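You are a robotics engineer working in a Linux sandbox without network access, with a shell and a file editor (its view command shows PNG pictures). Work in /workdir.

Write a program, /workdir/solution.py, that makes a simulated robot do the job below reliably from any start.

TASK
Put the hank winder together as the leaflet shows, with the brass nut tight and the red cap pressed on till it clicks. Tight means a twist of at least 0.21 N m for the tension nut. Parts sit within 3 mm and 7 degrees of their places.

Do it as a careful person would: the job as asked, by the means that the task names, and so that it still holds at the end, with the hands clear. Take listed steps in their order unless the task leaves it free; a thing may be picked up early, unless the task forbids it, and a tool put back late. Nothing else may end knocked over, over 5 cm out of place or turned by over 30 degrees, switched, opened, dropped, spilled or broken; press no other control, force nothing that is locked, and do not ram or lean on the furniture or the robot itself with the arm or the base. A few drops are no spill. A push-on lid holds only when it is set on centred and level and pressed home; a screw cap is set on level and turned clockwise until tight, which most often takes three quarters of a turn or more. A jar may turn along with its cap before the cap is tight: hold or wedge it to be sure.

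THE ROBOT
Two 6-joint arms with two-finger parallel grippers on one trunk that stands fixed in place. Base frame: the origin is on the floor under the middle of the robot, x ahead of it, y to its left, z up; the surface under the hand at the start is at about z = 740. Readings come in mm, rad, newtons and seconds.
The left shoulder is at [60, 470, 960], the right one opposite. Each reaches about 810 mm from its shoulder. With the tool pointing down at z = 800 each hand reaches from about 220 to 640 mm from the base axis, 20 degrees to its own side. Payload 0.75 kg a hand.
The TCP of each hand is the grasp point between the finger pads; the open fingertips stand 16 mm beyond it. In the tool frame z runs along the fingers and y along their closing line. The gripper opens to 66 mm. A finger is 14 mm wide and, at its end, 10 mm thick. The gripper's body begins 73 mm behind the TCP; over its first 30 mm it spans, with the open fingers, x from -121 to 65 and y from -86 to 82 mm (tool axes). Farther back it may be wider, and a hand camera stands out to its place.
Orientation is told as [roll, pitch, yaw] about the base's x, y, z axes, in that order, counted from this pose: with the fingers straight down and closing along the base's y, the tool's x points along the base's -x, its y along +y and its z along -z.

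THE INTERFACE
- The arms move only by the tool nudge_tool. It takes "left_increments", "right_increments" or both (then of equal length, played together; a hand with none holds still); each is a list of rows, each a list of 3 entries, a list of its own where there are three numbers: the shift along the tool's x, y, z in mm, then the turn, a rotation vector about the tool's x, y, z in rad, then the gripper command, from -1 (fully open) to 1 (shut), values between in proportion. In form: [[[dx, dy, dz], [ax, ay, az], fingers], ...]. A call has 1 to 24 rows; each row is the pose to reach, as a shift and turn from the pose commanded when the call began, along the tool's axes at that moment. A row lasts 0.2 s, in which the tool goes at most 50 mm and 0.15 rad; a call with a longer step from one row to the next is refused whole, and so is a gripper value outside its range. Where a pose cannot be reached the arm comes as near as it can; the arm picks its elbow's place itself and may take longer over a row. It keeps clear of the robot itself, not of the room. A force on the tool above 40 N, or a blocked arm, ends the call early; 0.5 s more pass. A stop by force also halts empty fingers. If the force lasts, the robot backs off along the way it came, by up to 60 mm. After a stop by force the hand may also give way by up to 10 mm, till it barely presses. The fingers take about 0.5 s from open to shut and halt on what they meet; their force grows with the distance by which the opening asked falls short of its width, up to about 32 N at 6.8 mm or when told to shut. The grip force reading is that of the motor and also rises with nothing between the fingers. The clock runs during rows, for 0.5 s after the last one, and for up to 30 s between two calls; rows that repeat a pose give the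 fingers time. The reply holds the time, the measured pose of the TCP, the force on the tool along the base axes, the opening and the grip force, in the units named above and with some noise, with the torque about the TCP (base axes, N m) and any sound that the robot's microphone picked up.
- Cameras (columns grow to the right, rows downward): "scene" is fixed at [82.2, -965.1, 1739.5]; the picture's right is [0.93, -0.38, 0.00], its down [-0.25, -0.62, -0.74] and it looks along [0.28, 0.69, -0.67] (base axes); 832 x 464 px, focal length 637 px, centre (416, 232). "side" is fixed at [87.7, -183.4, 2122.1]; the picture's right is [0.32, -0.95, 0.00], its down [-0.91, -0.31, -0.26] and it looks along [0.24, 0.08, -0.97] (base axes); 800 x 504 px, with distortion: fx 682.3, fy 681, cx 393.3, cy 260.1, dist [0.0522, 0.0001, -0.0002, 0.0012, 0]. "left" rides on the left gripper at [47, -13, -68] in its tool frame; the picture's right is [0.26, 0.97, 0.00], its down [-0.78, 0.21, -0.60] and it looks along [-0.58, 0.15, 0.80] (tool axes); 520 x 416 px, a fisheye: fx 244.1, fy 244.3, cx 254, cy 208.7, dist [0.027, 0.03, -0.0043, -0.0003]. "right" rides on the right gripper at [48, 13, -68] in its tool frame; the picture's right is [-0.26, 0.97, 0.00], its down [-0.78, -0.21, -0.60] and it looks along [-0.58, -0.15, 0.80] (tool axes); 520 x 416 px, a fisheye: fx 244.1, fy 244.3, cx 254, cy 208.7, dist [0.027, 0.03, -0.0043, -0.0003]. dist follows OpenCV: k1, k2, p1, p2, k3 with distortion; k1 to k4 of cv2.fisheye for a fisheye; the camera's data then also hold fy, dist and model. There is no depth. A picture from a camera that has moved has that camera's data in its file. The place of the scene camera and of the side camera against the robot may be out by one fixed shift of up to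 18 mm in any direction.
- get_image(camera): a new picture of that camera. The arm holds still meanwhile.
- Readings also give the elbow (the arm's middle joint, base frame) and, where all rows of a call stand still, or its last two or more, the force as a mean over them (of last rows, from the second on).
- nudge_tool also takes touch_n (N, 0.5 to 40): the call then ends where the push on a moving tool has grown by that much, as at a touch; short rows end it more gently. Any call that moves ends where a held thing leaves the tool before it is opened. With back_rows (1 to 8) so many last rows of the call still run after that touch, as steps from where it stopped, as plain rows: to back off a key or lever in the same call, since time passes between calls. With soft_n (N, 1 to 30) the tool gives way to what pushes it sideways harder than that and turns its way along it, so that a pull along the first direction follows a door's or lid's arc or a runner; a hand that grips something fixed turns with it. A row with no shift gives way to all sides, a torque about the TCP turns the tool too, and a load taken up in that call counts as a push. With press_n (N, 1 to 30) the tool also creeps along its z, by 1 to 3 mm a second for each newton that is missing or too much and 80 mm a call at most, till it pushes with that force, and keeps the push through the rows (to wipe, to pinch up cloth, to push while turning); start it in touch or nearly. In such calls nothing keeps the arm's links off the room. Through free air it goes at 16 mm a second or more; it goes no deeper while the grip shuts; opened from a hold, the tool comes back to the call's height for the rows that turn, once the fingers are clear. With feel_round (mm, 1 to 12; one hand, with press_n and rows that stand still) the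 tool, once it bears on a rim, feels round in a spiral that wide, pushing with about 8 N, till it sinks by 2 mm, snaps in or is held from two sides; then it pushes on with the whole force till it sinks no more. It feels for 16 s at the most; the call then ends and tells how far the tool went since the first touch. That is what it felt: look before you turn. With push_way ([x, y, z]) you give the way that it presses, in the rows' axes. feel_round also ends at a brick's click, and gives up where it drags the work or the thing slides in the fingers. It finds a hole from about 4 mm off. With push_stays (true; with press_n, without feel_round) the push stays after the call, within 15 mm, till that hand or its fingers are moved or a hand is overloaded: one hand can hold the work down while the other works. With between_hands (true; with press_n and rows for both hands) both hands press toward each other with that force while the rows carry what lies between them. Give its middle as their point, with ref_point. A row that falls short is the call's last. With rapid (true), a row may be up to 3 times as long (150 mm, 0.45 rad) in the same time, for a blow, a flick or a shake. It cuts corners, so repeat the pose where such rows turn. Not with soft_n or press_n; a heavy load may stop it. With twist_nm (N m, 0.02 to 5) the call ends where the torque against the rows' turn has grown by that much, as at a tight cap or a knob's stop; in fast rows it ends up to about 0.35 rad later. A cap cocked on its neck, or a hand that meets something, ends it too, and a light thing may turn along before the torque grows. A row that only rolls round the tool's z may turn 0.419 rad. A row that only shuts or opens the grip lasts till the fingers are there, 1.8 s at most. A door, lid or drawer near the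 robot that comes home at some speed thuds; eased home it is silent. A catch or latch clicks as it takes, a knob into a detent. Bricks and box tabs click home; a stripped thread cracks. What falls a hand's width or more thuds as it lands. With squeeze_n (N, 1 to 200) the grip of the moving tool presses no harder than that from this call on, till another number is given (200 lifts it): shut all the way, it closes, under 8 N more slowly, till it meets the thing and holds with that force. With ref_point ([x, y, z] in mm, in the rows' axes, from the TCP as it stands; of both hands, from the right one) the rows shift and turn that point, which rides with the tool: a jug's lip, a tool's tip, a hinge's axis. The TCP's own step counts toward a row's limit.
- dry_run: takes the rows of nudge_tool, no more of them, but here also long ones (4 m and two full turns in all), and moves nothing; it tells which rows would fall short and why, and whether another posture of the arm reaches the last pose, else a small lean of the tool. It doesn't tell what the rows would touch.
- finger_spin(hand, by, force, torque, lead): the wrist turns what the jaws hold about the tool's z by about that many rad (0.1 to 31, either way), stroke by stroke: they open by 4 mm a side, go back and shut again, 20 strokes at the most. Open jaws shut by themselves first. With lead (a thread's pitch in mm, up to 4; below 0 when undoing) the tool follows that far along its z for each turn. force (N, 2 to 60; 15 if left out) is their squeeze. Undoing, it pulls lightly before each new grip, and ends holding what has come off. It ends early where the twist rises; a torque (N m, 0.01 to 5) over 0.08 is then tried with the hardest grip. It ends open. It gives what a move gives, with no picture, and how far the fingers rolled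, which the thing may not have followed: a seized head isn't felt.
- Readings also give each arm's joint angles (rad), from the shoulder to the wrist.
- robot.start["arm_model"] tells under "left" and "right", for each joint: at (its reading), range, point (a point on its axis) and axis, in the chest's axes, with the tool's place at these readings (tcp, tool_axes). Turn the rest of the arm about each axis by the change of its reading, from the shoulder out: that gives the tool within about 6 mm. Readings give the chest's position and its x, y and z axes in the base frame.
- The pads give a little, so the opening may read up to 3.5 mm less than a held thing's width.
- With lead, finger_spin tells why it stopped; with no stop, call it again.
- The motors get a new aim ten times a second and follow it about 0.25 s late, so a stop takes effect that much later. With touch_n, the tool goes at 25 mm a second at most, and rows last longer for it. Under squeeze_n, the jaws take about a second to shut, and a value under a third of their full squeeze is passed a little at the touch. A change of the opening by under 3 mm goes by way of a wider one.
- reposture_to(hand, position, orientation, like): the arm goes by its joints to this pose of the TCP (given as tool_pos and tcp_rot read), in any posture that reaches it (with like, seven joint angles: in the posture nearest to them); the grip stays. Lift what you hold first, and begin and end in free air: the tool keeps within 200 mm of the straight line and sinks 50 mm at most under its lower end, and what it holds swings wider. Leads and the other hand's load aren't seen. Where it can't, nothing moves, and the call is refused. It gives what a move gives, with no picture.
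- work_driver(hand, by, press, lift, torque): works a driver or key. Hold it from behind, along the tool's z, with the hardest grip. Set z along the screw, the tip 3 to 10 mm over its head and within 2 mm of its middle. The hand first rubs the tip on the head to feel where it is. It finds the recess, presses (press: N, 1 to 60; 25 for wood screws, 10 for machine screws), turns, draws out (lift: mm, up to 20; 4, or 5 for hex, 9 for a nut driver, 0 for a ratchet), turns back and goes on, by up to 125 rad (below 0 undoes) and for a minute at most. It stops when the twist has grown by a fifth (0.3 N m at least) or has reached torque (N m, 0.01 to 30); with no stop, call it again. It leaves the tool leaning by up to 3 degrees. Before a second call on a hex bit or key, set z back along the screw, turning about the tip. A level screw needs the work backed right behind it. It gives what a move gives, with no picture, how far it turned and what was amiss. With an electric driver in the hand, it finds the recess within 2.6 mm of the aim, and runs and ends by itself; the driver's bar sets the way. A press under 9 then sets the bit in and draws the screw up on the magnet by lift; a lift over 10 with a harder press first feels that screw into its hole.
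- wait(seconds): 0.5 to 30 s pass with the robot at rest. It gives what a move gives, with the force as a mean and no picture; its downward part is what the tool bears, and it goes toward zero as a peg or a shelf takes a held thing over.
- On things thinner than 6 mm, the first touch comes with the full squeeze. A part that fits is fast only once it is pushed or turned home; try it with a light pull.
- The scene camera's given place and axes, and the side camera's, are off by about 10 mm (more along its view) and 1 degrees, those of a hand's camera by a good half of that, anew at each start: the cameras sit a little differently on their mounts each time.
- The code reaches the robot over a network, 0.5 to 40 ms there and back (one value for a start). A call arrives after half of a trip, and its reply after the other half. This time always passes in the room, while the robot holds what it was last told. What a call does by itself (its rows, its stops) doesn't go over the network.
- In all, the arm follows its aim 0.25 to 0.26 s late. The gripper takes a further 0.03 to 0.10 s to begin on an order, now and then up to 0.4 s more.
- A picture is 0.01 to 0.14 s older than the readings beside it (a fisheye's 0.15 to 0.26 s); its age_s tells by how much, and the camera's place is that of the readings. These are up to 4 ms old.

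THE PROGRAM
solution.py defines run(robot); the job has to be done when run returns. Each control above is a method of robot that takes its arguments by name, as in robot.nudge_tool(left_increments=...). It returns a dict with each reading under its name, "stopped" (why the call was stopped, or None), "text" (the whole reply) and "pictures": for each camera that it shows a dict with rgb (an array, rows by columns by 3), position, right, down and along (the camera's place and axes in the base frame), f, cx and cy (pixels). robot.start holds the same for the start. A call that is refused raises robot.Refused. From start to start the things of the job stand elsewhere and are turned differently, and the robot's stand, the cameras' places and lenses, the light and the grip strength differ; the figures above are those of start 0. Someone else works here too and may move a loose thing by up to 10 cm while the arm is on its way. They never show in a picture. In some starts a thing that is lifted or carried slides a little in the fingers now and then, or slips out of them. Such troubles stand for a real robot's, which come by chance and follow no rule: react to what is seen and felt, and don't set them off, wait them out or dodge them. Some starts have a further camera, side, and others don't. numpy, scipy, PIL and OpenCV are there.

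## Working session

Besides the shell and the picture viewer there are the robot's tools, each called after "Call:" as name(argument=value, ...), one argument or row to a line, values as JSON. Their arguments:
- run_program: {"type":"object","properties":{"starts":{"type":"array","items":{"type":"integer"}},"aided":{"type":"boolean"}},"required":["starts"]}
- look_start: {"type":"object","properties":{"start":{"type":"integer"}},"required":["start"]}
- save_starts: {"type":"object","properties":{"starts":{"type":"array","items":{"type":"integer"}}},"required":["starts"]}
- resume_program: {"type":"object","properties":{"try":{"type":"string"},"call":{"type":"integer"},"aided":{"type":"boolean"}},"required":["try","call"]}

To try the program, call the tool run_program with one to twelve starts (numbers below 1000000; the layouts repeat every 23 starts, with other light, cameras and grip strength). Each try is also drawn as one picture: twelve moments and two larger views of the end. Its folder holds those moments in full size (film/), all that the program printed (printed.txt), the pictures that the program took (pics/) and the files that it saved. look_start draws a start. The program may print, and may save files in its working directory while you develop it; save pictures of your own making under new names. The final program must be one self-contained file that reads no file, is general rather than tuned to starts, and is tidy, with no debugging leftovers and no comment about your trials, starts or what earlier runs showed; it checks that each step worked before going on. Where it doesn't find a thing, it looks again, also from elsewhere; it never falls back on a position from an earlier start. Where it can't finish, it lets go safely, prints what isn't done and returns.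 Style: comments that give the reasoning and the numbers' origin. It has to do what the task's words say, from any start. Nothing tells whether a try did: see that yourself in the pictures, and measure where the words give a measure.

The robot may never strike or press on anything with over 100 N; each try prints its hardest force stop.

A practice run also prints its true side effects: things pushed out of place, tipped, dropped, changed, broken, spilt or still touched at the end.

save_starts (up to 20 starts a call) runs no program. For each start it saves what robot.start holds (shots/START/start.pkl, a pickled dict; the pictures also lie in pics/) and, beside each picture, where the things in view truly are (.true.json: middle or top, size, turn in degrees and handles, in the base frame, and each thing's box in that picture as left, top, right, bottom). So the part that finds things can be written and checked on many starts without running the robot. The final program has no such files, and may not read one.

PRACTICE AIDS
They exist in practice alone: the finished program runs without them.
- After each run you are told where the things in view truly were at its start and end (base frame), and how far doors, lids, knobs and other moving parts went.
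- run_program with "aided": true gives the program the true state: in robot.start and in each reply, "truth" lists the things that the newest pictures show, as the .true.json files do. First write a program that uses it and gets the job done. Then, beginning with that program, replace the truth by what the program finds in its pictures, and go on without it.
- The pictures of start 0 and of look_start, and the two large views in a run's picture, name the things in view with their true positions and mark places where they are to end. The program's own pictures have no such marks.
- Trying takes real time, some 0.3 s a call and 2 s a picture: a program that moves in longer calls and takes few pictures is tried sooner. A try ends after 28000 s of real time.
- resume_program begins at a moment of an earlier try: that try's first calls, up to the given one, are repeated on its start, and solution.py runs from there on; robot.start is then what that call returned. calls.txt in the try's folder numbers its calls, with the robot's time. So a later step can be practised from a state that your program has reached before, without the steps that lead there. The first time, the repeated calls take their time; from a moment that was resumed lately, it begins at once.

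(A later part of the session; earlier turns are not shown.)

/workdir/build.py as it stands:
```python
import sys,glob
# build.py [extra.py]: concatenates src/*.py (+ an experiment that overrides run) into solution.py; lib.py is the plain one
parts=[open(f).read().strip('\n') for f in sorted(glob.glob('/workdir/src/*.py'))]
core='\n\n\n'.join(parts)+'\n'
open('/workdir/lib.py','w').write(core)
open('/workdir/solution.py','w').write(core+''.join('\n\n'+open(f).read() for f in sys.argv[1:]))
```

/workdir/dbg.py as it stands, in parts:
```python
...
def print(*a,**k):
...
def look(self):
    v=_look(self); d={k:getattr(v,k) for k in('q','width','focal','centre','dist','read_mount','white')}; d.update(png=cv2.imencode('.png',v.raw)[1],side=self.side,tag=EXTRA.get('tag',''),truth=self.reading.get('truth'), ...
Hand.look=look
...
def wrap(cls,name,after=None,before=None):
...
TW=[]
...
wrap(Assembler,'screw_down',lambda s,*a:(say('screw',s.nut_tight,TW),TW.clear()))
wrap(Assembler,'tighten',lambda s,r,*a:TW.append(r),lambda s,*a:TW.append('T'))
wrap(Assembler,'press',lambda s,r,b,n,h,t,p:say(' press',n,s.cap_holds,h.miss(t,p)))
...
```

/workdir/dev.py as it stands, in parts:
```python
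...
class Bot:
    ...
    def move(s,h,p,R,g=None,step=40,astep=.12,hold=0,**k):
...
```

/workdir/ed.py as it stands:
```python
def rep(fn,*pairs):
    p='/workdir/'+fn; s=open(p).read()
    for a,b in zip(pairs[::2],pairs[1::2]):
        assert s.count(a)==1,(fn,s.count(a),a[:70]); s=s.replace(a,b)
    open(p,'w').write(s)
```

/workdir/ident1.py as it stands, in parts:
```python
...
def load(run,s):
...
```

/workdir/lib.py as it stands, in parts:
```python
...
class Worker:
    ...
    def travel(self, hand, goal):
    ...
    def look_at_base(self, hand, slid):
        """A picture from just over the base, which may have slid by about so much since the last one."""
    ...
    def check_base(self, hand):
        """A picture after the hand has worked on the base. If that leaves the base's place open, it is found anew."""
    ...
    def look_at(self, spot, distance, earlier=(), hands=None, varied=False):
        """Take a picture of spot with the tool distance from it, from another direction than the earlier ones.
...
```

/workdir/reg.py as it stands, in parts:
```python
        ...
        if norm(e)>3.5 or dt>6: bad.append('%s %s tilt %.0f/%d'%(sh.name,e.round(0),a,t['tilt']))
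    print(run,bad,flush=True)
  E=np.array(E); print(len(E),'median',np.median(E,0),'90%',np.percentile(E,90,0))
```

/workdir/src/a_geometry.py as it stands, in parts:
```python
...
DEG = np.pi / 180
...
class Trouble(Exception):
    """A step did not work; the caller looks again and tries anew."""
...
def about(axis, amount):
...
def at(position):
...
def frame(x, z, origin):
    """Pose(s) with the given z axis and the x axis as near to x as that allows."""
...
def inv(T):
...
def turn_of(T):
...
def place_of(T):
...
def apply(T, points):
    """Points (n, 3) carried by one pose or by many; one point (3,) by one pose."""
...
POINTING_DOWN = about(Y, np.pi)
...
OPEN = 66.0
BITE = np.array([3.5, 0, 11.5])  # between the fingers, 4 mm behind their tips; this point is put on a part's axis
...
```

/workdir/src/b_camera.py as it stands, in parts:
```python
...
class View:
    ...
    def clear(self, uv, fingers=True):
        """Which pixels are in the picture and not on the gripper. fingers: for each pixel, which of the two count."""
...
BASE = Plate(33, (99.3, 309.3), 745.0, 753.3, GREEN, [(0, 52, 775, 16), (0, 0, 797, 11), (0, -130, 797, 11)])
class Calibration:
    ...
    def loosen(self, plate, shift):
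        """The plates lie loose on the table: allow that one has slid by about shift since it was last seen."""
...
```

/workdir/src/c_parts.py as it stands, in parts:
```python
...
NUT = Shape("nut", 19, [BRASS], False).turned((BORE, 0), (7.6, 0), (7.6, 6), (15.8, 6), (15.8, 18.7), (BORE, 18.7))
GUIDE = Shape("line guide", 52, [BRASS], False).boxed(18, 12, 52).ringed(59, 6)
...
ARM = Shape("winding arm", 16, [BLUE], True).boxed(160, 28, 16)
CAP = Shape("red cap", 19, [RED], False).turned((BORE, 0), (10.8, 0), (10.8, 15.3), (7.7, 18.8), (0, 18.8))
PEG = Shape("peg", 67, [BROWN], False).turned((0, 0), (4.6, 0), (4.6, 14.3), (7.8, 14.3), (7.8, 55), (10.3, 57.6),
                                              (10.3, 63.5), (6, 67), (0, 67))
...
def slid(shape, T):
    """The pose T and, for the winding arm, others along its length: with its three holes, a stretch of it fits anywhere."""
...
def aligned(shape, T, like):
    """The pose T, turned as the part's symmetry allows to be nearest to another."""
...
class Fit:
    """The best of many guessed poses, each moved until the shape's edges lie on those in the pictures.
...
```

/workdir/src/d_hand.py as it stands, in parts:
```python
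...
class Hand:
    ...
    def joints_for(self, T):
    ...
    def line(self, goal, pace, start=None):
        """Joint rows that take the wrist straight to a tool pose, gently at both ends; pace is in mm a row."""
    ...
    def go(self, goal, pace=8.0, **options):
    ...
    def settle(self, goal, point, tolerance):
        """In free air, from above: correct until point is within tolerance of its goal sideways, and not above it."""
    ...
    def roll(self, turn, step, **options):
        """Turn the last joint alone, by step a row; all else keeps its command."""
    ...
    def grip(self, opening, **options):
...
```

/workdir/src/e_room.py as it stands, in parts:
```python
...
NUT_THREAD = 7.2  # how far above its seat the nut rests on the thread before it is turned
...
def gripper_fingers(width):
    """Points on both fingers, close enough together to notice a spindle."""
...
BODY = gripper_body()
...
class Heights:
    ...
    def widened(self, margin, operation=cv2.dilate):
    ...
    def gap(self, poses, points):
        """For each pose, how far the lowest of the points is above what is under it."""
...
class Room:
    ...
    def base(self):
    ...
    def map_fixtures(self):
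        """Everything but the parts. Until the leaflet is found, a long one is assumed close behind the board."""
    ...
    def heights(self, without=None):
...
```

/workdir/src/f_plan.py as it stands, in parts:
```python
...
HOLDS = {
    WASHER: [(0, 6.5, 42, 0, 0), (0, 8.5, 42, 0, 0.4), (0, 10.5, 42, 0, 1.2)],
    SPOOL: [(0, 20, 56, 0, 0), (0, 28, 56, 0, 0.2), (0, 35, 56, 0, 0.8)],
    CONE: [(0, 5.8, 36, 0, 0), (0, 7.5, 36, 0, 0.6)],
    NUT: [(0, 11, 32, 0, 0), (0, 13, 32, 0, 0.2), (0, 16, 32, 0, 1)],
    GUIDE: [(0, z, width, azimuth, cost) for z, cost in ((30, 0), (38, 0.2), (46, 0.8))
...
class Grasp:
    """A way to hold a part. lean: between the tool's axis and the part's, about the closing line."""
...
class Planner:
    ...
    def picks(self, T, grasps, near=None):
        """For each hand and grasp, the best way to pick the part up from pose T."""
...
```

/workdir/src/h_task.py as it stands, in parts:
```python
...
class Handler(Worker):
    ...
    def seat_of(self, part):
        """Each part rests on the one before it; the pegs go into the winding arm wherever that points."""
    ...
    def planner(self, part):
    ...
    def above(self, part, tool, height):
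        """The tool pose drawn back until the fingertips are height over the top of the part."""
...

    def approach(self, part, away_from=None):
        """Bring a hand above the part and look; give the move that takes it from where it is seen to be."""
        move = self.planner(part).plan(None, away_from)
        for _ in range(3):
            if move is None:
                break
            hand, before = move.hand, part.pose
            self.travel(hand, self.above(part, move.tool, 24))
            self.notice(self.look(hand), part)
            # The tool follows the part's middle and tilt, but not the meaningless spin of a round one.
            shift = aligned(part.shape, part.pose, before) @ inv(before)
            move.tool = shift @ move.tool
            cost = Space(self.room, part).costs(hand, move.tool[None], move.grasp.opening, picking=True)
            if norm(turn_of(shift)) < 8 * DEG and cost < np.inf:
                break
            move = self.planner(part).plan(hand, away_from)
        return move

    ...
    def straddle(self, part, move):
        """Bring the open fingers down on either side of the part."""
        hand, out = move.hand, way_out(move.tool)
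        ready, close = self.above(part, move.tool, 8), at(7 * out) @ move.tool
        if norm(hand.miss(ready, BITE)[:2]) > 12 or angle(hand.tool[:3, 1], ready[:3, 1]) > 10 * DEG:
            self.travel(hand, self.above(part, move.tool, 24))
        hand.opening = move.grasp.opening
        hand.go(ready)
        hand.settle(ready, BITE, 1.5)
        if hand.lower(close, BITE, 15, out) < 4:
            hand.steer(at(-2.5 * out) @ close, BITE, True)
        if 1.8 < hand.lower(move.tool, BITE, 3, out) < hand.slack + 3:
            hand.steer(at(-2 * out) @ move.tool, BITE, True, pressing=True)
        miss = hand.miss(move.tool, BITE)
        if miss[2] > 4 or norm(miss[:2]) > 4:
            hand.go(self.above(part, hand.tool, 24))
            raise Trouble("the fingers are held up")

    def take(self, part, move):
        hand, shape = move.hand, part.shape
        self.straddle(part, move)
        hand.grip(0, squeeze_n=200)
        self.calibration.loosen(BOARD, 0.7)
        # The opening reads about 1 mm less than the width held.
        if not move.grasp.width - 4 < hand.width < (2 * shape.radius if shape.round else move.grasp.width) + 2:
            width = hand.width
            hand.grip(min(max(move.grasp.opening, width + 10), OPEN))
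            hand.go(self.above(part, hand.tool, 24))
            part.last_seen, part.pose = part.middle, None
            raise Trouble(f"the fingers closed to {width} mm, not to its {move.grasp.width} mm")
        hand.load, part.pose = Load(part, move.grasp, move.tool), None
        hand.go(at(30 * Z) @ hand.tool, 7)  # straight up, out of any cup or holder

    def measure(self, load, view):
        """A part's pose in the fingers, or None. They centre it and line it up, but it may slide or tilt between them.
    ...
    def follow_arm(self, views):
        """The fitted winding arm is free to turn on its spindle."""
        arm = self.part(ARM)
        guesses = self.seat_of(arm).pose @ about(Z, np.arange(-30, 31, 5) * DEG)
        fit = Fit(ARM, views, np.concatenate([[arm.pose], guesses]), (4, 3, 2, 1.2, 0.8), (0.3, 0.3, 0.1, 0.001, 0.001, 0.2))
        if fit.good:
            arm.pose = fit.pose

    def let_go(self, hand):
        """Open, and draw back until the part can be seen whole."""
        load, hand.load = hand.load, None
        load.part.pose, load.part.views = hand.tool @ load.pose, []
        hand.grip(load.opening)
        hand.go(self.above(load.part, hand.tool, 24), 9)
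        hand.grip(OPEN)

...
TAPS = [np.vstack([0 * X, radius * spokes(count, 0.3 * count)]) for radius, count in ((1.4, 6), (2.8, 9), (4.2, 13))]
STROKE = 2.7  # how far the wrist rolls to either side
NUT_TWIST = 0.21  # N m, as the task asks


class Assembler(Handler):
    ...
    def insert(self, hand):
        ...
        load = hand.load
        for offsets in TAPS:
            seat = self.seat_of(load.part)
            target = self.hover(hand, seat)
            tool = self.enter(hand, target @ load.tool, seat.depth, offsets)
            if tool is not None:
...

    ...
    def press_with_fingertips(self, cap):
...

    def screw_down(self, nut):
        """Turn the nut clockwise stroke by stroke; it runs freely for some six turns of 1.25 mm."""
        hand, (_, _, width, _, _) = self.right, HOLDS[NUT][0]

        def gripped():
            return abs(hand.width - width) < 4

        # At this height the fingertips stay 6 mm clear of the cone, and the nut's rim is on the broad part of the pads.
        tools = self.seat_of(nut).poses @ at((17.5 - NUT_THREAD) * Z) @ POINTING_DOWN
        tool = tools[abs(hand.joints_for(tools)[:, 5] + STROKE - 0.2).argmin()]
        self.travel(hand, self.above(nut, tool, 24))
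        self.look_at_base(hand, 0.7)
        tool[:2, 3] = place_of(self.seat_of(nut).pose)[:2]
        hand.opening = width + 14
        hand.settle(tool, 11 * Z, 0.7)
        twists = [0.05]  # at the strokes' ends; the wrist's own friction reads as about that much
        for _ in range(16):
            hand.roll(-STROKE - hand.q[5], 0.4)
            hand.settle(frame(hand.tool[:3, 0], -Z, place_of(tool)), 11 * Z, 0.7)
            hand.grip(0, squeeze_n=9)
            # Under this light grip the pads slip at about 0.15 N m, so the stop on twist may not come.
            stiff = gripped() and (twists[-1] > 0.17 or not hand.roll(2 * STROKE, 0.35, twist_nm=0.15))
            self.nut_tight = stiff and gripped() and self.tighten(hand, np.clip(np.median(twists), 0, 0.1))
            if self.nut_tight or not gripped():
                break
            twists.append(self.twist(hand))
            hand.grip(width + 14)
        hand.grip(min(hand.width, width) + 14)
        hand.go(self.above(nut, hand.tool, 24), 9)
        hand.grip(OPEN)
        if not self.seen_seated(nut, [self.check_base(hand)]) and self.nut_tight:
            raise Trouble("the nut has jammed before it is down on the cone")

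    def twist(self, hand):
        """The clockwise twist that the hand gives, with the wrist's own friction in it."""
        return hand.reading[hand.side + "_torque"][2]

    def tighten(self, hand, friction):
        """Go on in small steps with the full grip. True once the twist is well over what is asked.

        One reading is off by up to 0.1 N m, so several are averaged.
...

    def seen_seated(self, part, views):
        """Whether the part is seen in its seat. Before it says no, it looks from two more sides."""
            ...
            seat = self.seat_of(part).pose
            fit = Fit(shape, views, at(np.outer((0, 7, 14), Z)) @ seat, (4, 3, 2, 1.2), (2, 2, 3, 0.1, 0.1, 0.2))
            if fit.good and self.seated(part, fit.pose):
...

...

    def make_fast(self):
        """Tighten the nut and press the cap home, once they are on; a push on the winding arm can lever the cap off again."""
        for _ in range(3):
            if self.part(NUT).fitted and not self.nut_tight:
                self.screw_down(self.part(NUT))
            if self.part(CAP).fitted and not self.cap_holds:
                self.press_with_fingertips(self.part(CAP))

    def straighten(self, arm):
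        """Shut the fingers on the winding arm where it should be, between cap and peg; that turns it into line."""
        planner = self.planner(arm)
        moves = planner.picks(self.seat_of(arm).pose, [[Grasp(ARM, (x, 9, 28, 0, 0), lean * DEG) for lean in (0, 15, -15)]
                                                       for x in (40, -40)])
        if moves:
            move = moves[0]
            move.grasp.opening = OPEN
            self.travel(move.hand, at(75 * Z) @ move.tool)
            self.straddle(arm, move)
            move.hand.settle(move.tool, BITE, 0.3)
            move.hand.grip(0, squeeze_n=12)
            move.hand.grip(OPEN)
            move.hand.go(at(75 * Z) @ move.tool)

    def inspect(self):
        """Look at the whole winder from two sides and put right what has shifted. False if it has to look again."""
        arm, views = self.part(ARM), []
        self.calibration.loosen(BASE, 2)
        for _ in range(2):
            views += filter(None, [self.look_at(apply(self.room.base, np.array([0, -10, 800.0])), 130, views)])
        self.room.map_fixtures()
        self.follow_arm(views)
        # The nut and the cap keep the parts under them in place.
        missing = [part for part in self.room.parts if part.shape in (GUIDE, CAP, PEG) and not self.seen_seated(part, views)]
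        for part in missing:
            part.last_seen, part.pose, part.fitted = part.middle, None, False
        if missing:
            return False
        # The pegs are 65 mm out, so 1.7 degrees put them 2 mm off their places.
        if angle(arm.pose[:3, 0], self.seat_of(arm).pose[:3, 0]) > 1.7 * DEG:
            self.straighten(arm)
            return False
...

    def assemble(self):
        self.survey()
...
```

```bash
cd /workdir && python - <<'E'
from ed import rep
f='src/h_task.py'
rep(f,'''    def approach(self, part, away_from=None):''','''    def lookout(self, part, tool):
        """The tool pose drawn back until the part can be seen whole, and the wide open gripper clears its neighbours."""
        poses = np.array([self.above(part, tool, height) for height in range(24, 90, 6)])
        gaps = self.room.heights().widened(6).gap(poses, np.vstack([BODY, gripper_fingers(OPEN)]))
        return poses[np.minimum(gaps, 5).argmax()]

    def approach(self, part, away_from=None):''',
'''            self.travel(hand, self.above(part, move.tool, 24))
            self.notice''','''            self.travel(hand, self.lookout(part, move.tool))
            self.notice''',
'''            self.travel(hand, self.above(part, move.tool, 24))
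        hand.opening = move.grasp.opening''','''            self.travel(hand, self.lookout(part, move.tool))
        hand.opening = move.grasp.opening''',
'''            hand.go(self.above(part, hand.tool, 24))
            raise Trouble("the fingers are held up")''','''            hand.go(self.lookout(part, hand.tool))
            raise Trouble("the fingers are held up")''',
'''        self.straddle(part, move)
        hand.grip(0, squeeze_n=200)''','''        part.failed.append(move.tool)  # until it is lifted
        self.straddle(part, move)
        hand.grip(0, squeeze_n=200)''',
'''            hand.go(self.above(part, hand.tool, 24))
            part.last_seen''','''            hand.go(self.lookout(part, hand.tool))
            part.last_seen''',
'''  # straight up, out of any cup or holder
''','''  # straight up, out of any cup or holder
        part.failed.clear()
''',
'''        guesses = self.seat_of(arm).pose @ about(Z, np.arange(-30, 31, 5) * DEG)
        fit = Fit(ARM, views, np.concatenate([[arm.pose], guesses]), (4, 3, 2, 1.2, 0.8), (0.3, 0.3, 0.1, 0.001, 0.001, 0.2))
        if fit.good:
            arm.pose = fit.pose
''','''        guesses = np.concatenate([[arm.pose], self.seat_of(arm).pose @ about(Z, np.arange(-90, 90, 5) * DEG)])
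        fit = Fit(ARM, views, guesses, (4, 3, 2, 1.2, 0.8), (0.3, 0.3, 0.1, 0.001, 0.001, 0.2))
        if fit.good:
            arm.pose = aligned(ARM, fit.pose, arm.pose)
        for part in self.room.parts:
            if part.shape is PEG and part.fitted:
                part.pose = self.seat_of(part).pose
''',
'''        """Open, and draw back until the part can be seen whole."""
''','',
'''        hand.go(self.above(load.part, hand.tool, 24), 9)''','''        hand.go(self.lookout(load.part, hand.tool), 9)''',
'''        for offsets in TAPS:
''','''        # A tap beside a peg's hole turns the winding arm a little, so there it looks before each one.
        for offsets in np.vstack(TAPS[:2])[:, None] if load.part.shape is PEG else TAPS:
''',
'''at(np.outer((0, 7, 14), Z)) @ seat, (4, 3, 2, 1.2), (2, 2, 3, 0.1, 0.1, 0.2))''',
'''guesses, (4, 3, 2, 1.2), (2, 2, 3, 0.1, 0.1, 0.2))''',
'''            fit = Fit(shape, views, guesses, (4, 3, 2, 1.2), (2,''','''            guesses = np.concatenate([at(height * Z) @ slid(shape, seat) for height in (0, 7, 14)])
            fit = Fit(shape, views, guesses, (4, 3, 2, 1.2), (2,''')
s=open(f).read()
a=s.index('    def screw_down(self, nut):'); b=s.index('    def seen_seated(')
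s=s[:a]+'''    def screw_down(self, nut):
        """Turn the nut clockwise stroke by stroke; it runs freely for some six turns of 1.25 mm."""
        hand, (_, _, width, _, _) = self.right, HOLDS[NUT][0]
        # At this height the fingertips stay 6 mm clear of the cone, and the nut's rim is on the broad part of the pads.
        tools = self.seat_of(nut).poses @ at((17.5 - (not self.nut_tight) * NUT_THREAD) * Z) @ POINTING_DOWN
        tool = tools[abs(hand.joints_for(tools)[:, 5] + STROKE - 0.2).argmin()]
        self.travel(hand, self.above(nut, tool, 24))
        self.look_at_base(hand, 0.7)
        centre = np.r_[place_of(self.seat_of(nut).pose)[:2], tool[2, 3]]
        hand.opening = width + 14
        free, stiff = [0.05], False  # the twists of free strokes; the wrist's own friction reads as about that much
        for _ in range(20):
            # Once the nut stops, the pads roll along it and take the hand up to 10 mm aside; so it centres anew.
            hand.settle(frame(hand.tool[:3, 0], -Z, centre), 11 * Z, 1.5)
            hand.roll(-STROKE - hand.q[5], 0.4)
            hand.settle(frame(hand.tool[:3, 0], -Z, centre), 11 * Z, 0.7)
            hand.grip(0, squeeze_n=200 if stiff else 9)
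            if abs(hand.width - width) > 4:
                break
            if stiff:
                twist = self.tighten(hand) - np.clip(np.median(free), 0, 0.1)
                self.nut_tight, stiff = twist > 1.3 * NUT_TWIST, twist > 0.3 * NUT_TWIST
            else:
                # Under this light grip the pads slip at about 0.15 N m, so the stop on twist may not come.
                stiff = not hand.roll(2 * STROKE, 0.35, twist_nm=0.15) or self.twist(hand) > 0.17
                free += [] if stiff else [self.twist(hand)]
            if self.nut_tight or hand.width < width - 10:
                break
            hand.grip(width + 14)
        hand.grip(min(hand.width, width) + 14)
        hand.go(self.above(nut, hand.tool, 24), 9)
        hand.grip(OPEN)
        view = self.check_base(hand)
        if self.nut_tight and not self.seen_seated(nut, [view]):
            self.nut_tight = False
            raise Trouble("the nut has jammed before it is down on the cone")

    def twist(self, hand):
        """The clockwise twist that the hand gives, with the wrist's own friction in it."""
        return hand.reading[hand.side + "_torque"][2]

    def tighten(self, hand):
        """Go on in small steps with the full grip, until the twist is well over what is asked, or does not come, or
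        the nut begins to leave the pads. Gives the twist; one reading is off by up to 0.1 N m, so five are averaged."""
        twists, width = [0.0] * 5, hand.width
        for step in range(30):
            hand.roll(0.02, 0.03)
            twists.append(self.twist(hand))
            twist = np.mean(twists[-5:])
            if twist > 1.8 * NUT_TWIST or step > 8 and twist < 0.5 * NUT_TWIST or hand.width < width - 1.5:
                break
        return twist

'''+s[b:]
a=s.index('    def make_fast(self):'); b=s.index('    def assemble(self):')
s=s[:a]+'''    def make_fast(self):
        """Tighten the nut and press the cap home, once they are on; a push on the winding arm can lever the cap off again."""
        for _ in range(3):
            try:
                if self.part(NUT).fitted and not self.nut_tight:
                    self.screw_down(self.part(NUT))
                if self.part(CAP).fitted and not self.cap_holds:
                    self.press_with_fingertips(self.part(CAP))
            except Trouble as trouble:
                print(f"Making the nut and the cap fast: {trouble}.")

    def arm_turn(self):
        """How far the fitted winding arm is turned out of line with the base."""
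        seat = self.seat_of(self.part(ARM)).pose
        return turn_of(inv(seat) @ self.part(ARM).pose)[2]

    def straighten(self):
        """Shut the fingers on an end of the winding arm where that should be, which turns it into line.

        The open fingers take in 10 degrees at a time. What one go has missed by, the next one allows for.
        """
        arm, bias = self.part(ARM), 0
        grasps = [[Grasp(ARM, (x, 9, OPEN, 0, 0), lean * DEG) for lean in (0, 15, -15)] for x in (70, -70)]
        for _ in range(12):
            aim = np.clip(0, self.arm_turn() - 10 * DEG, self.arm_turn() + 10 * DEG)
            moves = self.planner(arm).picks(self.seat_of(arm).pose @ about(Z, aim - bias), grasps)
            if abs(self.arm_turn()) < ARM_PLAY or not moves:
                break
            hand, tool = moves[0].hand, moves[0].tool
            self.travel(hand, self.lookout(arm, tool))
            self.straddle(arm, moves[0])
            hand.settle(tool, BITE, 0.3)
            for force in (12, 20):  # the fingers may halt at the first touch
                hand.grip(0, squeeze_n=force)
            hand.grip(OPEN)
            hand.go(at(75 * Z) @ tool)
            self.follow_arm([self.check_base(hand)])
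            bias += 0.6 * np.clip(self.arm_turn() - aim, -2 * DEG, 2 * DEG) * (aim == 0)

    def inspect(self):
        """Look at the whole winder from two sides and put right what has shifted. False if it has to look again."""
        views = []
        self.calibration.loosen(BASE, 2)
        for _ in range(2):
            views += filter(None, [self.look_at(apply(self.room.base, np.array([0, -10, 800.0])), 130, views)])
        self.room.map_fixtures()
        self.follow_arm(views)
        # The nut and the cap keep the parts under them in place.
        missing = [part for part in self.room.parts if part.shape in (GUIDE, CAP, PEG) and not self.seen_seated(part, views)]
        for part in missing:
            part.last_seen, part.pose, part.fitted = part.middle, None, False
        if missing:
            return False
        if abs(self.arm_turn()) > ARM_PLAY + 0.3 * DEG:  # two looks differ by about that much
            self.straighten()
            return False
        return True

'''+s[b:]
s=s.replace('''NUT_TWIST = 0.21  # N m, as the task asks
''','''NUT_TWIST = 0.21  # N m, as the task asks
ARM_PLAY = 1.3 * DEG  # the pegs are 65 mm out on the winding arm, so this puts them 1.5 mm off their places
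''')
open(f,'w').write(s)
rep('dbg.py',"wrap(Assembler,'tighten',lambda s,r,*a:TW.append(r),lambda s,*a:TW.append('T'))","wrap(Assembler,'tighten',lambda s,r,b,n,h:TW.append('=%.2f w %.1f %.1f'%(r,b,h.width)),lambda s,h:(TW.append('T'),h.width)[1])",
 "png=cv2.imencode('.png',v.raw)[1]","png=cv2.imencode('.jpg',v.raw,[cv2.IMWRITE_JPEG_QUALITY,99,cv2.IMWRITE_JPEG_SAMPLING_FACTOR,cv2.IMWRITE_JPEG_SAMPLING_FACTOR_444])[1]")
E
python build.py dbg.py && python t24.py 017_start11 BUSH "(342,200,740)" 0 19 | head -8; python t24.py 014_start18 ARM "(374,291,740)" 0 19 | head -4
```

```text
edges 284.939409862583 210.1306119318892
 cand [351.  97. 763.] -> [351.  96. 756.] tilt 74 q 0.74 s 21 [18, 10, 1]
 cand [ 768. -390.  754.] -> [ 767. -387.  758.] tilt 39 q 0.09 s 8 [14, 0, 17]
 cand [341. 193. 754.] -> [341. 200. 754.] tilt 0 q 0.57 s 54 [12, 11, 1]
 cand [359.  74. 763.] -> [357.  78. 764.] tilt 91 q 0.13 s -1 [18, 10, 1]
 cand [337. 114. 754.] -> [336. 111. 758.] tilt 70 q 0.26 s 7 [18, 10, 1]
 cand [ 749. -370.  754.] -> [ 755. -371.  755.] tilt 68 q 0.09 s 10 [14, 4, 13]
at truth
edges 280.30028041439897 309.8170661129416
 cand [379. 291. 748.] -> [371. 291. 748.] tilt 0 q 0.70 s 193 [12, 11, 13]
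 cand [745.  -4. 757.] -> [766.  42. 759.] tilt 48 q 0.38 s 7 [6, 15, 5]
 cand [280. 291. 748.] -> [371. 291. 748.] tilt 0 q 0.69 s 151 [11, 12, 16]
```

```bash
cd /workdir && rm -f v/tab_*.pkl && python - <<'E'
from ed import rep
rep('reg.py',"    print(run,bad,flush=True)","    print(run,'edges',round(room.base[0,3]-room.near_edge),round(room.left_edge-room.base[1,3]),bad,flush=True)")
E
(nohup nice python reg.py 016_start1 016_start4 016_start5 016_start6 016_start7 016_start8 016_start14 014_start18 008_start22 017_start0 017_start2 017_start3 017_start9 017_start10 017_start11 017_start12 017_start13 017_start15 017_start16 017_start17 > v/reg3.txt 2>&1 &) ; sleep 1
```

```text
(no output)
```

Call:
run_program(
  starts=[11,18,19,20,21,22,23,35,32,36,40,25],
)

```text
start 11: the program ran to its end; ended at 1680 s after 933 calls; force stops 0; side effects: winder peg1 on the floor; picture: runs/018_start11/film.png
truly, at the start (base frame, mm): cork drag washer middle [492.0, -115.0, 755.0], turned 152.0 degrees; feed spool middle [446.0, 137.0, 769.0], turned -131.0 degrees; tension cone middle [349.0, 93.0, 757.0], turned 103.0 degrees; line guide middle [560.0, -130.0, 782.0], turned -90.0 degrees; arm bush middle [339.0, 197.0, 754.0], turned -6.0 degrees; winding arm middle [483.0, -6.0, 765.0], turned -146.0 degrees; hank peg middle [552.0, -220.0, 773.0], turned 143.0 degrees; hank peg middle [616.0, 169.0, 773.0], turned 162.0 degrees; tension nut middle [319.0, -176.0, 751.0], turned -175.0 degrees; spindle cap middle [640.0, -153.0, 749.0], turned 53.0 degrees; winder parts board middle [470.0, -5.0, 752.0], turned -90.0 degrees; winder base middle [460.0, -365.0, 787.0], turned -90.0 degrees
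truly, at the end (base frame, mm): cork drag washer middle [460.0, -250.0, 760.0], turned 133.0 degrees; feed spool middle [460.0, -250.0, 786.0], turned -145.0 degrees; tension cone middle [460.0, -249.0, 814.0], turned -81.0 degrees; line guide middle [460.0, -312.0, 787.0], turned -91.0 degrees; arm bush middle [461.0, -430.0, 768.0], turned -76.0 degrees; winding arm middle [460.0, -430.0, 790.0], turned 88.0 degrees; hank peg middle [462.0, -364.0, 816.0], turned 132.0 degrees; hank peg middle [794.0, 733.0, 9.0], turned -27.0 degrees; tension nut middle [460.0, -250.0, 831.0], turned -173.0 degrees; spindle cap middle [460.0, -430.0, 808.0], turned -138.0 degrees; yellow beaded hook middle [377.0, -658.0, 756.0], turned -82.0 degrees; winder base middle [460.0, -365.0, 787.0], turned -90.0 degrees; blue beaded hook middle [463.0, -675.0, 756.0], turned -96.0 degrees; yellow rig braid middle [391.0, -763.0, 750.0]; red beaded hook middle [559.0, -662.0, 756.0], turned -76.0 degrees
Not done: the peg could not be found. Not on the winder: peg.
pics 149 cpu 63 mem 662 fitted 9

start 18: the program ran to its end; ended at 1512 s after 938 calls; force stops 1, the hardest at 40 N; side effects: none; picture: runs/018_start18/film.png
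truly, at the start (base frame, mm): cork drag washer middle [395.0, 67.0, 755.0], turned -71.0 degrees; feed spool middle [337.0, 204.0, 769.0], turned 116.0 degrees; tension cone middle [378.0, -49.0, 757.0], turned 25.0 degrees; line guide middle [560.0, -30.0, 782.0], turned -90.0 degrees; arm bush middle [502.0, 29.0, 763.0], turned 80.0 degrees; winding arm middle [374.0, 288.0, 748.0], turned 1.0 degrees; hank peg middle [497.0, 67.0, 782.0], turned -2.0 degrees; hank peg middle [617.0, 206.0, 773.0], turned -16.0 degrees; tension nut middle [492.0, 250.0, 758.0], turned 99.0 degrees; spindle cap middle [602.0, 144.0, 758.0], turned 68.0 degrees; winder parts board middle [470.0, 95.0, 752.0], turned -90.0 degrees; winder base middle [460.0, -265.0, 787.0], turned -90.0 degrees
truly, at the end (base frame, mm): cork drag washer middle [460.0, -150.0, 760.0], turned 71.0 degrees; feed spool middle [460.0, -150.0, 786.0], turned -17.0 degrees; tension cone middle [460.0, -150.0, 814.0], turned -56.0 degrees; line guide middle [460.0, -213.0, 787.0], turned -90.0 degrees; arm bush middle [460.0, -329.0, 768.0], turned 43.0 degrees; winding arm middle [460.0, -330.0, 790.0], turned 91.0 degrees; hank peg middle [461.0, -395.0, 816.0], turned 76.0 degrees; hank peg middle [459.0, -265.0, 816.0], turned -74.0 degrees; tension nut middle [460.0, -150.0, 831.0], turned 20.0 degrees; spindle cap middle [460.0, -330.0, 808.0], turned 57.0 degrees; yellow beaded hook middle [377.0, -558.0, 756.0], turned -82.0 degrees; blue beaded hook middle [463.0, -575.0, 756.0], turned -96.0 degrees; yellow rig braid middle [391.0, -663.0, 750.0]; winder base middle [460.0, -265.0, 787.0], turned -90.0 degrees; blue rig braid middle [471.0, -678.0, 750.0]; rig parts board middle [470.0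, -675.0, 747.0], turned -90.0 degrees
The winder is put together.
pics 105 cpu 46 mem 299 fitted 10

start 19: the program ran to its end; ended at 1244 s after 800 calls; force stops 0; side effects: none; picture: runs/018_start19/film.png
truly, at the start (base frame, mm): cork drag washer middle [520.0, -17.0, 752.0], turned -112.0 degrees; feed spool middle [640.0, 296.0, 760.0], turned 12.0 degrees; tension cone middle [373.0, 89.0, 757.0], turned -53.0 degrees; line guide middle [495.0, 37.0, 782.0], turned -88.0 degrees; arm bush middle [289.0, 3.0, 763.0], turned 130.0 degrees; winding arm middle [387.0, 236.0, 765.0], turned 90.0 degrees; hank peg middle [276.0, 337.0, 773.0], turned -162.0 degrees; hank peg middle [594.0, 202.0, 773.0], turned -15.0 degrees; tension nut middle [608.0, 78.0, 749.0], turned 84.0 degrees; spindle cap middle [336.0, -68.0, 749.0], turned -178.0 degrees; winder base middle [410.0, -215.0, 787.0], turned -90.0 degrees; winder parts board middle [400.0, 159.0, 752.0], turned -88.0 degrees
truly, at the end (base frame, mm): cork drag washer middle [410.0, -100.0, 760.0], turned -130.0 degrees; feed spool middle [410.0, -100.0, 786.0], turned 97.0 degrees; tension cone middle [411.0, -100.0, 814.0], turned 155.0 degrees; line guide middle [410.0, -163.0, 787.0], turned -88.0 degrees; arm bush middle [410.0, -280.0, 768.0], turned 95.0 degrees; winding arm middle [410.0, -280.0, 790.0], turned 88.0 degrees; hank peg middle [412.0, -215.0, 816.0], turned 141.0 degrees; hank peg middle [408.0, -345.0, 816.0], turned -85.0 degrees; tension nut middle [410.0, -100.0, 831.0], turned 18.0 degrees; spindle cap middle [410.0, -280.0, 808.0], turned 159.0 degrees; yellow beaded hook middle [327.0, -508.0, 756.0], turned -82.0 degrees; blue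 beaded hook middle [412.0, -526.0, 756.0], turned -96.0 degrees; yellow rig braid middle [340.0, -613.0, 750.0]; blue rig braid middle [420.0, -628.0, 750.0]; rig parts board middle [420.0, -625.0, 747.0], turned -90.0 degrees; red beaded hook middle [509.0, -512.0, 756.0], turned -76.0 degrees
The winder is put together.
pics 83 cpu 42 mem 302 fitted 10

start 20: the program ran to its end; ended at 1455 s after 900 calls; force stops 0; side effects: none; picture: runs/018_start20/film.png
truly, at the start (base frame, mm): cork drag washer middle [306.0, 146.0, 746.0], turned -57.0 degrees; feed spool middle [410.0, 281.0, 766.0], turned 170.0 degrees; tension cone middle [544.0, 21.0, 757.0], turned -136.0 degrees; line guide middle [560.0, -30.0, 782.0], turned -90.0 degrees; arm bush middle [426.0, 186.0, 763.0], turned -94.0 degrees; winding arm middle [624.0, 255.0, 756.0], turned -170.0 degrees; hank peg middle [462.0, 80.0, 782.0], turned 81.0 degrees; hank peg middle [639.0, 185.0, 773.0], turned -71.0 degrees; tension nut middle [311.0, 246.0, 749.0], turned 40.0 degrees; spindle cap middle [608.0, 47.0, 758.0], turned 30.0 degrees; winder base middle [460.0, -265.0, 787.0], turned -90.0 degrees; winder parts board middle [470.0, 95.0, 752.0], turned -90.0 degrees; winder leaflet middle [759.0, -97.0, 873.0], turned -89.0 degrees
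truly, at the end (base frame, mm): cork drag washer middle [459.0, -150.0, 760.0], turned -133.0 degrees; feed spool middle [460.0, -150.0, 786.0], turned -104.0 degrees; tension cone middle [460.0, -150.0, 814.0], turned 138.0 degrees; line guide middle [460.0, -213.0, 787.0], turned -90.0 degrees; arm bush middle [460.0, -329.0, 768.0], turned -161.0 degrees; winding arm middle [460.0, -330.0, 790.0], turned 88.0 degrees; hank peg middle [457.0, -395.0, 816.0], turned 23.0 degrees; hank peg middle [462.0, -265.0, 816.0], turned -124.0 degrees; tension nut middle [460.0, -150.0, 831.0], turned -51.0 degrees; spindle cap middle [460.0, -330.0, 808.0], turned -58.0 degrees; yellow beaded hook middle [377.0, -558.0, 756.0], turned -82.0 degrees; blue beaded hook middle [462.0, -576.0, 756.0], turned -96.0 degrees; yellow rig braid middle [390.0, -663.0, 750.0]; winder base middle [460.0, -265.0, 787.0], turned -90.0 degrees; blue rig braid middle [470.0, -678.0, 750.0]; rig parts board middle [470.0, -675.0, 747.0], turned -90.0 degrees
The winder is put together.
pics 102 cpu 49 mem 296 fitted 10

start 21: the program ran to its end; ended at 1555 s after 856 calls; force stops 0; side effects: none; picture: runs/018_start21/film.png
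truly, at the start (base frame, mm): cork drag washer middle [399.0, -28.0, 755.0], turned -90.0 degrees; feed spool middle [359.0, 280.0, 766.0], turned -62.0 degrees; tension cone middle [433.0, 271.0, 755.0], turned 172.0 degrees; line guide middle [560.0, -30.0, 782.0], turned -90.0 degrees; arm bush middle [396.0, 68.0, 763.0], turned -173.0 degrees; winding arm middle [637.0, 51.0, 748.0], turned -96.0 degrees; hank peg middle [381.0, -73.0, 782.0], turned -175.0 degrees; hank peg middle [379.0, -117.0, 773.0], turned 92.0 degrees; tension nut middle [321.0, 169.0, 753.0], turned -91.0 degrees; spindle cap middle [307.0, -158.0, 749.0], turned 32.0 degrees; winder parts board middle [470.0, 95.0, 752.0], turned -90.0 degrees; winder base middle [460.0, -265.0, 787.0], turned -90.0 degrees
truly, at the end (base frame, mm): cork drag washer middle [460.0, -150.0, 760.0], turned -114.0 degrees; feed spool middle [459.0, -151.0, 786.0], turned -104.0 degrees; tension cone middle [460.0, -151.0, 814.0], turned -90.0 degrees; line guide middle [460.0, -213.0, 787.0], turned 91.0 degrees; arm bush middle [460.0, -330.0, 768.0], turned -46.0 degrees; winding arm middle [637.0, 51.0, 748.0], turned -96.0 degrees; hank peg middle [391.0, -107.0, 749.0], turned -179.0 degrees; hank peg middle [375.0, -139.0, 749.0], turned 21.0 degrees; tension nut middle [460.0, -150.0, 831.0], turned -147.0 degrees; spindle cap middle [307.0, -158.0, 749.0], turned 32.0 degrees; yellow beaded hook middle [377.0, -558.0, 756.0], turned -82.0 degrees; blue beaded hook middle [462.0, -576.0, 756.0], turned -96.0 degrees; yellow rig braid middle [390.0, -663.0, 750.0]; winder base middle [460.0, -265.0, 787.0], turned -90.0 degrees; blue rig braid middle [470.0, -678.0, 750.0]; rig parts board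 middle [470.0, -675.0, 747.0], turned -90.0 degrees
Not done: the winding arm could not be found. Not on the winder: winding arm, red cap, peg, peg.
pics 118 cpu 49 mem 305 fitted 6

start 22: the program ran to its end; ended at 1280 s after 641 calls; force stops 0; side effects: none; picture: runs/018_start22/film.png
truly, at the start (base frame, mm): cork drag washer middle [320.0, -76.0, 752.0], turned 1.0 degrees; feed spool middle [601.0, 228.0, 766.0], turned -165.0 degrees; tension cone middle [390.0, 191.0, 757.0], turned -20.0 degrees; line guide middle [560.0, -80.0, 782.0], turned -90.0 degrees; arm bush middle [307.0, 185.0, 753.0], turned 80.0 degrees; winding arm middle [460.0, 85.0, 765.0], turned -90.0 degrees; hank peg middle [644.0, 108.0, 749.0], turned -80.0 degrees; hank peg middle [638.0, -29.0, 773.0], turned -46.0 degrees; tension nut middle [433.0, -33.0, 758.0], turned 33.0 degrees; spindle cap middle [618.0, -161.0, 749.0], turned 31.0 degrees; winder parts board middle [470.0, 45.0, 752.0], turned -90.0 degrees; winder base middle [460.0, -315.0, 787.0], turned -90.0 degrees
truly, at the end (base frame, mm): cork drag washer middle [459.0, -200.0, 760.0], turned 31.0 degrees; feed spool middle [459.0, -200.0, 786.0], turned 37.0 degrees; tension cone middle [459.0, -200.0, 814.0], turned 107.0 degrees; line guide middle [459.0, -263.0, 787.0], turned 91.0 degrees; arm bush middle [307.0, 185.0, 753.0], turned 80.0 degrees; winding arm middle [460.0, 85.0, 765.0], turned -90.0 degrees; hank peg middle [644.0, 108.0, 749.0], turned -80.0 degrees; hank peg middle [638.0, -29.0, 773.0], turned -46.0 degrees; tension nut middle [459.0, -200.0, 831.0], turned 81.0 degrees; spindle cap middle [618.0, -161.0, 749.0], turned 31.0 degrees; yellow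 beaded hook middle [377.0, -608.0, 756.0], turned -82.0 degrees; blue beaded hook middle [462.0, -626.0, 756.0], turned -96.0 degrees; winder base middle [459.0, -315.0, 787.0], turned -90.0 degrees; yellow rig braid middle [390.0, -713.0, 750.0]; red beaded hook middle [559.0, -612.0, 756.0], turned -76.0 degrees; blue rig braid middle [470.0, -728.0, 750.0]
Not done: the bush could not be put on. Not on the winder: bush, winding arm, red cap, peg, peg.
pics 96 cpu 47 mem 303 fitted 5

start 23: the program ran to its end; ended at 1289 s after 780 calls; force stops 0; side effects: none; picture: runs/018_start23/film.png
truly, at the start (base frame, mm): cork drag washer middle [405.0, 86.0, 755.0], turned 110.0 degrees; feed spool middle [649.0, -45.0, 760.0], turned -63.0 degrees; tension cone middle [308.0, -43.0, 748.0], turned 107.0 degrees; line guide middle [560.0, -130.0, 782.0], turned -90.0 degrees; arm bush middle [451.0, 192.0, 754.0], turned -41.0 degrees; winding arm middle [580.0, 98.0, 760.0], turned 11.0 degrees; hank peg middle [310.0, 182.0, 773.0], turned -110.0 degrees; hank peg middle [574.0, -226.0, 773.0], turned 65.0 degrees; tension nut middle [511.0, 20.0, 758.0], turned 85.0 degrees; spindle cap middle [299.0, 77.0, 749.0], turned -137.0 degrees; winder parts board middle [470.0, -5.0, 752.0], turned -90.0 degrees
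truly, at the end (base frame, mm): cork drag washer middle [459.0, -250.0, 760.0], turned 53.0 degrees; feed spool middle [459.0, -250.0, 786.0], turned 51.0 degrees; tension cone middle [459.0, -250.0, 814.0], turned 129.0 degrees; line guide middle [459.0, -313.0, 787.0], turned -89.0 degrees; arm bush middle [460.0, -429.0, 768.0], turned -115.0 degrees; winding arm middle [460.0, -430.0, 790.0], turned -90.0 degrees; hank peg middle [460.0, -494.0, 816.0], turned 177.0 degrees; hank peg middle [460.0, -365.0, 816.0], turned -35.0 degrees; tension nut middle [459.0, -250.0, 831.0], turned 8.0 degrees; spindle cap middle [460.0, -430.0, 808.0], turned 165.0 degrees; winder base middle [460.0, -365.0, 787.0], turned -90.0 degrees; yellow beaded hook middle [377.0, -658.0, 756.0], turned -82.0 degrees; blue beaded hook middle [462.0, -676.0, 756.0], turned -96.0 degrees; yellow rig braid middle [390.0, -763.0, 750.0]; red beaded hook middle [559.0, -662.0, 756.0], turned -76.0 degrees
The winder is put together.
pics 81 cpu 39 mem 296 fitted 10

start 35: the program ran to its end; ended at 1272 s after 797 calls; force stops 0; side effects: none; picture: runs/018_start35/film.png
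truly, at the start (base frame, mm): cork drag washer middle [423.0, -17.0, 755.0], turned -105.0 degrees; feed spool middle [615.0, 254.0, 769.0], turned -25.0 degrees; tension cone middle [560.0, -121.0, 748.0], turned 15.0 degrees; line guide middle [585.0, -28.0, 782.0], turned -87.0 degrees; arm bush middle [585.0, 79.0, 763.0], turned -153.0 degrees; winding arm middle [303.0, -27.0, 748.0], turned -91.0 degrees; hank peg middle [387.0, 241.0, 782.0], turned -166.0 degrees; hank peg middle [497.0, -11.0, 782.0], turned -79.0 degrees; tension nut middle [415.0, 81.0, 758.0], turned 103.0 degrees; spindle cap middle [311.0, 227.0, 749.0], turned -61.0 degrees; winder base middle [460.0, -265.0, 787.0], turned -90.0 degrees; winder parts board middle [490.0, 93.0, 752.0], turned -87.0 degrees
truly, at the end (base frame, mm): cork drag washer middle [460.0, -150.0, 760.0], turned -119.0 degrees; feed spool middle [460.0, -149.0, 786.0], turned -100.0 degrees; tension cone middle [460.0, -150.0, 814.0], turned 120.0 degrees; line guide middle [460.0, -212.0, 787.0], turned -90.0 degrees; arm bush middle [461.0, -330.0, 768.0], turned 149.0 degrees; winding arm middle [460.0, -330.0, 790.0], turned -91.0 degrees; hank peg middle [460.0, -394.0, 816.0], turned 105.0 degrees; hank peg middle [461.0, -265.0, 816.0], turned -105.0 degrees; tension nut middle [460.0, -150.0, 831.0], turned 36.0 degrees; spindle cap middle [460.0, -330.0, 808.0], turned -108.0 degrees; yellow beaded hook middle [377.0, -558.0, 756.0], turned -82.0 degrees; blue beaded hook middle [463.0, -575.0, 756.0], turned -96.0 degrees; yellow rig braid middle [391.0, -663.0, 750.0]; winder base middle [460.0, -265.0, 787.0], turned -90.0 degrees; blue rig braid middle [471.0, -678.0, 750.0]; rig parts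 board middle [470.0, -675.0, 747.0], turned -90.0 degrees
The winder is put together.
pics 85 cpu 38 mem 284 fitted 10

start 32: the program ran to its end; ended at 1466 s after 927 calls; force stops 1, the hardest at 40 N; side effects: none; picture: runs/018_start32/film.png
truly, at the start (base frame, mm): cork drag washer middle [314.0, 118.0, 751.0], turned 62.0 degrees; feed spool middle [422.0, 364.0, 769.0], turned 101.0 degrees; tension cone middle [694.0, 241.0, 748.0], turned 111.0 degrees; line guide middle [560.0, 70.0, 782.0], turned -90.0 degrees; arm bush middle [517.0, 125.0, 763.0], turned -161.0 degrees; winding arm middle [431.0, 186.0, 762.0], turned 95.0 degrees; hank peg middle [506.0, 380.0, 773.0], turned -113.0 degrees; hank peg middle [592.0, 112.0, 782.0], turned 6.0 degrees; tension nut middle [305.0, 203.0, 755.0], turned 97.0 degrees; spindle cap middle [586.0, 386.0, 751.0], turned 176.0 degrees; winder base middle [460.0, -165.0, 787.0], turned -90.0 degrees; winder parts board middle [470.0, 195.0, 752.0], turned -90.0 degrees
truly, at the end (base frame, mm): cork drag washer middle [460.0, -50.0, 760.0], turned 23.0 degrees; feed spool middle [460.0, -50.0, 786.0], turned -48.0 degrees; tension cone middle [460.0, -50.0, 814.0], turned -118.0 degrees; line guide middle [460.0, -113.0, 787.0], turned -90.0 degrees; arm bush middle [460.0, -230.0, 768.0], turned 153.0 degrees; winding arm middle [460.0, -230.0, 790.0], turned 89.0 degrees; hank peg middle [461.0, -164.0, 816.0], turned 164.0 degrees; hank peg middle [459.0, -295.0, 816.0], turned -86.0 degrees; tension nut middle [460.0, -50.0, 831.0], turned -69.0 degrees; spindle cap middle [460.0, -230.0, 808.0], turned 17.0 degrees; yellow beaded hook middle [377.0, -458.0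, 756.0], turned -82.0 degrees; yellow rig braid middle [390.0, -563.0, 750.0]; blue beaded hook middle [462.0, -476.0, 756.0], turned -96.0 degrees; yellow lead weight middle [396.0, -647.0, 757.0], turned -104.0 degrees; blue rig braid middle [470.0, -578.0, 750.0]; rig parts board middle [470.0, -575.0, 747.0], turned -90.0 degrees
The winder is put together.
pics 95 cpu 49 mem 303 fitted 10

start 36: the program ran to its end; ended at 1570 s after 929 calls; force stops 0; side effects: none; picture: runs/018_start36/film.png
truly, at the start (base frame, mm): cork drag washer middle [471.0, 259.0, 755.0], turned -159.0 degrees; feed spool middle [583.0, 245.0, 769.0], turned 40.0 degrees; tension cone middle [367.0, 89.0, 757.0], turned -107.0 degrees; line guide middle [560.0, -30.0, 782.0], turned -90.0 degrees; arm bush middle [297.0, 188.0, 753.0], turned 90.0 degrees; winding arm middle [488.0, 88.0, 762.0], turned 72.0 degrees; hank peg middle [650.0, 172.0, 773.0], turned 176.0 degrees; hank peg middle [645.0, 121.0, 773.0], turned -131.0 degrees; tension nut middle [349.0, -40.0, 758.0], turned 91.0 degrees; spindle cap middle [367.0, 29.0, 758.0], turned 112.0 degrees; winder base middle [460.0, -265.0, 787.0], turned -90.0 degrees; winder parts board middle [470.0, 95.0, 752.0], turned -90.0 degrees
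truly, at the end (base frame, mm): cork drag washer middle [459.0, -150.0, 760.0], turned 119.0 degrees; feed spool middle [460.0, -150.0, 786.0], turned 163.0 degrees; tension cone middle [460.0, -150.0, 814.0], turned -26.0 degrees; line guide middle [459.0, -213.0, 787.0], turned 91.0 degrees; arm bush middle [460.0, -329.0, 768.0], turned 75.0 degrees; winding arm middle [460.0, -330.0, 790.0], turned 89.0 degrees; hank peg middle [460.0, -395.0, 816.0], turned 97.0 degrees; hank peg middle [461.0, -265.0, 816.0], turned 58.0 degrees; tension nut middle [460.0, -150.0, 831.0], turned 43.0 degrees; spindle cap middle [460.0, -330.0, 808.0], turned 74.0 degrees; yellow beaded hook middle [377.0, -558.0, 756.0], turned -82.0 degrees; blue beaded hook middle [463.0, -575.0, 756.0], turned -96.0 degrees; yellow rig braid middle [391.0, -663.0, 750.0]; winder base middle [460.0, -265.0, 787.0], turned -90.0 degrees; blue rig braid middle [471.0, -678.0, 750.0]; rig parts board middle [470.0, -675.0, 747.0], turned -90.0 degrees
The winder is put together.
pics 121 cpu 53 mem 352 fitted 10

start 40: the program ran to its end; ended at 1373 s after 832 calls; force stops 0; side effects: none; picture: runs/018_start40/film.png
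truly, at the start (base frame, mm): cork drag washer middle [517.0, -48.0, 746.0], turned -131.0 degrees; feed spool middle [530.0, 329.0, 766.0], turned -116.0 degrees; tension cone middle [474.0, 59.0, 757.0], turned 95.0 degrees; line guide middle [510.0, 20.0, 782.0], turned -90.0 degrees; arm bush middle [636.0, 252.0, 754.0], turned 146.0 degrees; winding arm middle [426.0, 275.0, 761.0], turned -98.0 degrees; hank peg middle [363.0, 266.0, 782.0], turned 4.0 degrees; hank peg middle [274.0, 159.0, 773.0], turned 55.0 degrees; tension nut middle [313.0, 306.0, 758.0], turned -163.0 degrees; spindle cap middle [379.0, 66.0, 758.0], turned -93.0 degrees; winder parts board middle [420.0, 145.0, 752.0], turned -90.0 degrees; winder base middle [410.0, -215.0, 787.0], turned -90.0 degrees
truly, at the end (base frame, mm): cork drag washer middle [409.0, -100.0, 760.0], turned -8.0 degrees; feed spool middle [410.0, -100.0, 786.0], turned 113.0 degrees; tension cone middle [409.0, -100.0, 814.0], turned 97.0 degrees; line guide middle [410.0, -163.0, 787.0], turned -90.0 degrees; arm bush middle [409.0, -280.0, 768.0], turned 80.0 degrees; winding arm middle [410.0, -280.0, 790.0], turned -91.0 degrees; hank peg middle [408.0, -345.0, 816.0], turned -71.0 degrees; hank peg middle [411.0, -215.0, 816.0], turned 26.0 degrees; tension nut middle [410.0, -100.0, 831.0], turned 131.0 degrees; spindle cap middle [410.0, -280.0, 808.0], turned -89.0 degrees; yellow beaded hook middle [327.0, -508.0, 756.0], turned -82.0 degrees; blue beaded hook middle [412.0, -526.0, 756.0], turned -96.0 degrees; yellow rig braid middle [340.0, -613.0, 750.0]; blue rig braid middle [420.0, -628.0, 750.0]; rig parts board middle [420.0, -625.0, 747.0], turned -90.0 degrees; red beaded hook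 middle [509.0, -512.0, 756.0], turned -76.0 degrees
The winder is put together.
pics 88 cpu 43 mem 295 fitted 10

start 25: the program ran to its end; ended at 1221 s after 741 calls; force stops 0; side effects: none; picture: runs/018_start25/film.png
truly, at the start (base frame, mm): cork drag washer middle [344.0, -1.0, 754.0], turned -108.0 degrees; feed spool middle [572.0, 161.0, 769.0], turned 95.0 degrees; tension cone middle [611.0, -104.0, 748.0], turned 69.0 degrees; line guide middle [576.0, -24.0, 782.0], turned -92.0 degrees; arm bush middle [358.0, 130.0, 763.0], turned -2.0 degrees; winding arm middle [480.0, 143.0, 765.0], turned -92.0 degrees; hank peg middle [531.0, 49.0, 782.0], turned -140.0 degrees; hank peg middle [390.0, 286.0, 773.0], turned 73.0 degrees; tension nut middle [418.0, 55.0, 758.0], turned -78.0 degrees; spindle cap middle [497.0, -48.0, 758.0], turned -54.0 degrees; winder parts board middle [489.0, 103.0, 752.0], turned -92.0 degrees; winder base middle [460.0, -265.0, 787.0], turned -90.0 degrees
truly, at the end (base frame, mm): cork drag washer middle [459.0, -150.0, 760.0], turned -83.0 degrees; feed spool middle [460.0, -151.0, 786.0], turned -42.0 degrees; tension cone middle [460.0, -150.0, 814.0], turned -155.0 degrees; line guide middle [459.0, -213.0, 787.0], turned -90.0 degrees; arm bush middle [460.0, -331.0, 768.0], turned -44.0 degrees; winding arm middle [460.0, -330.0, 790.0], turned -90.0 degrees; hank peg middle [460.0, -265.0, 816.0], turned -179.0 degrees; hank peg middle [459.0, -396.0, 816.0], turned -6.0 degrees; tension nut middle [460.0, -150.0, 831.0], turned -100.0 degrees; spindle cap middle [460.0, -330.0, 808.0], turned -62.0 degrees; yellow beaded hook middle [377.0, -558.0, 756.0], turned -82.0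 degrees; blue beaded hook middle [462.0, -576.0, 756.0], turned -96.0 degrees; yellow rig braid middle [390.0, -663.0, 750.0]; winder base middle [460.0, -265.0, 787.0], turned -90.0 degrees; blue rig braid middle [470.0, -678.0, 750.0]; rig parts board middle [470.0, -675.0, 747.0], turned -90.0 degrees
The winder is put together.
pics 81 cpu 39 mem 300 fitted 10
```

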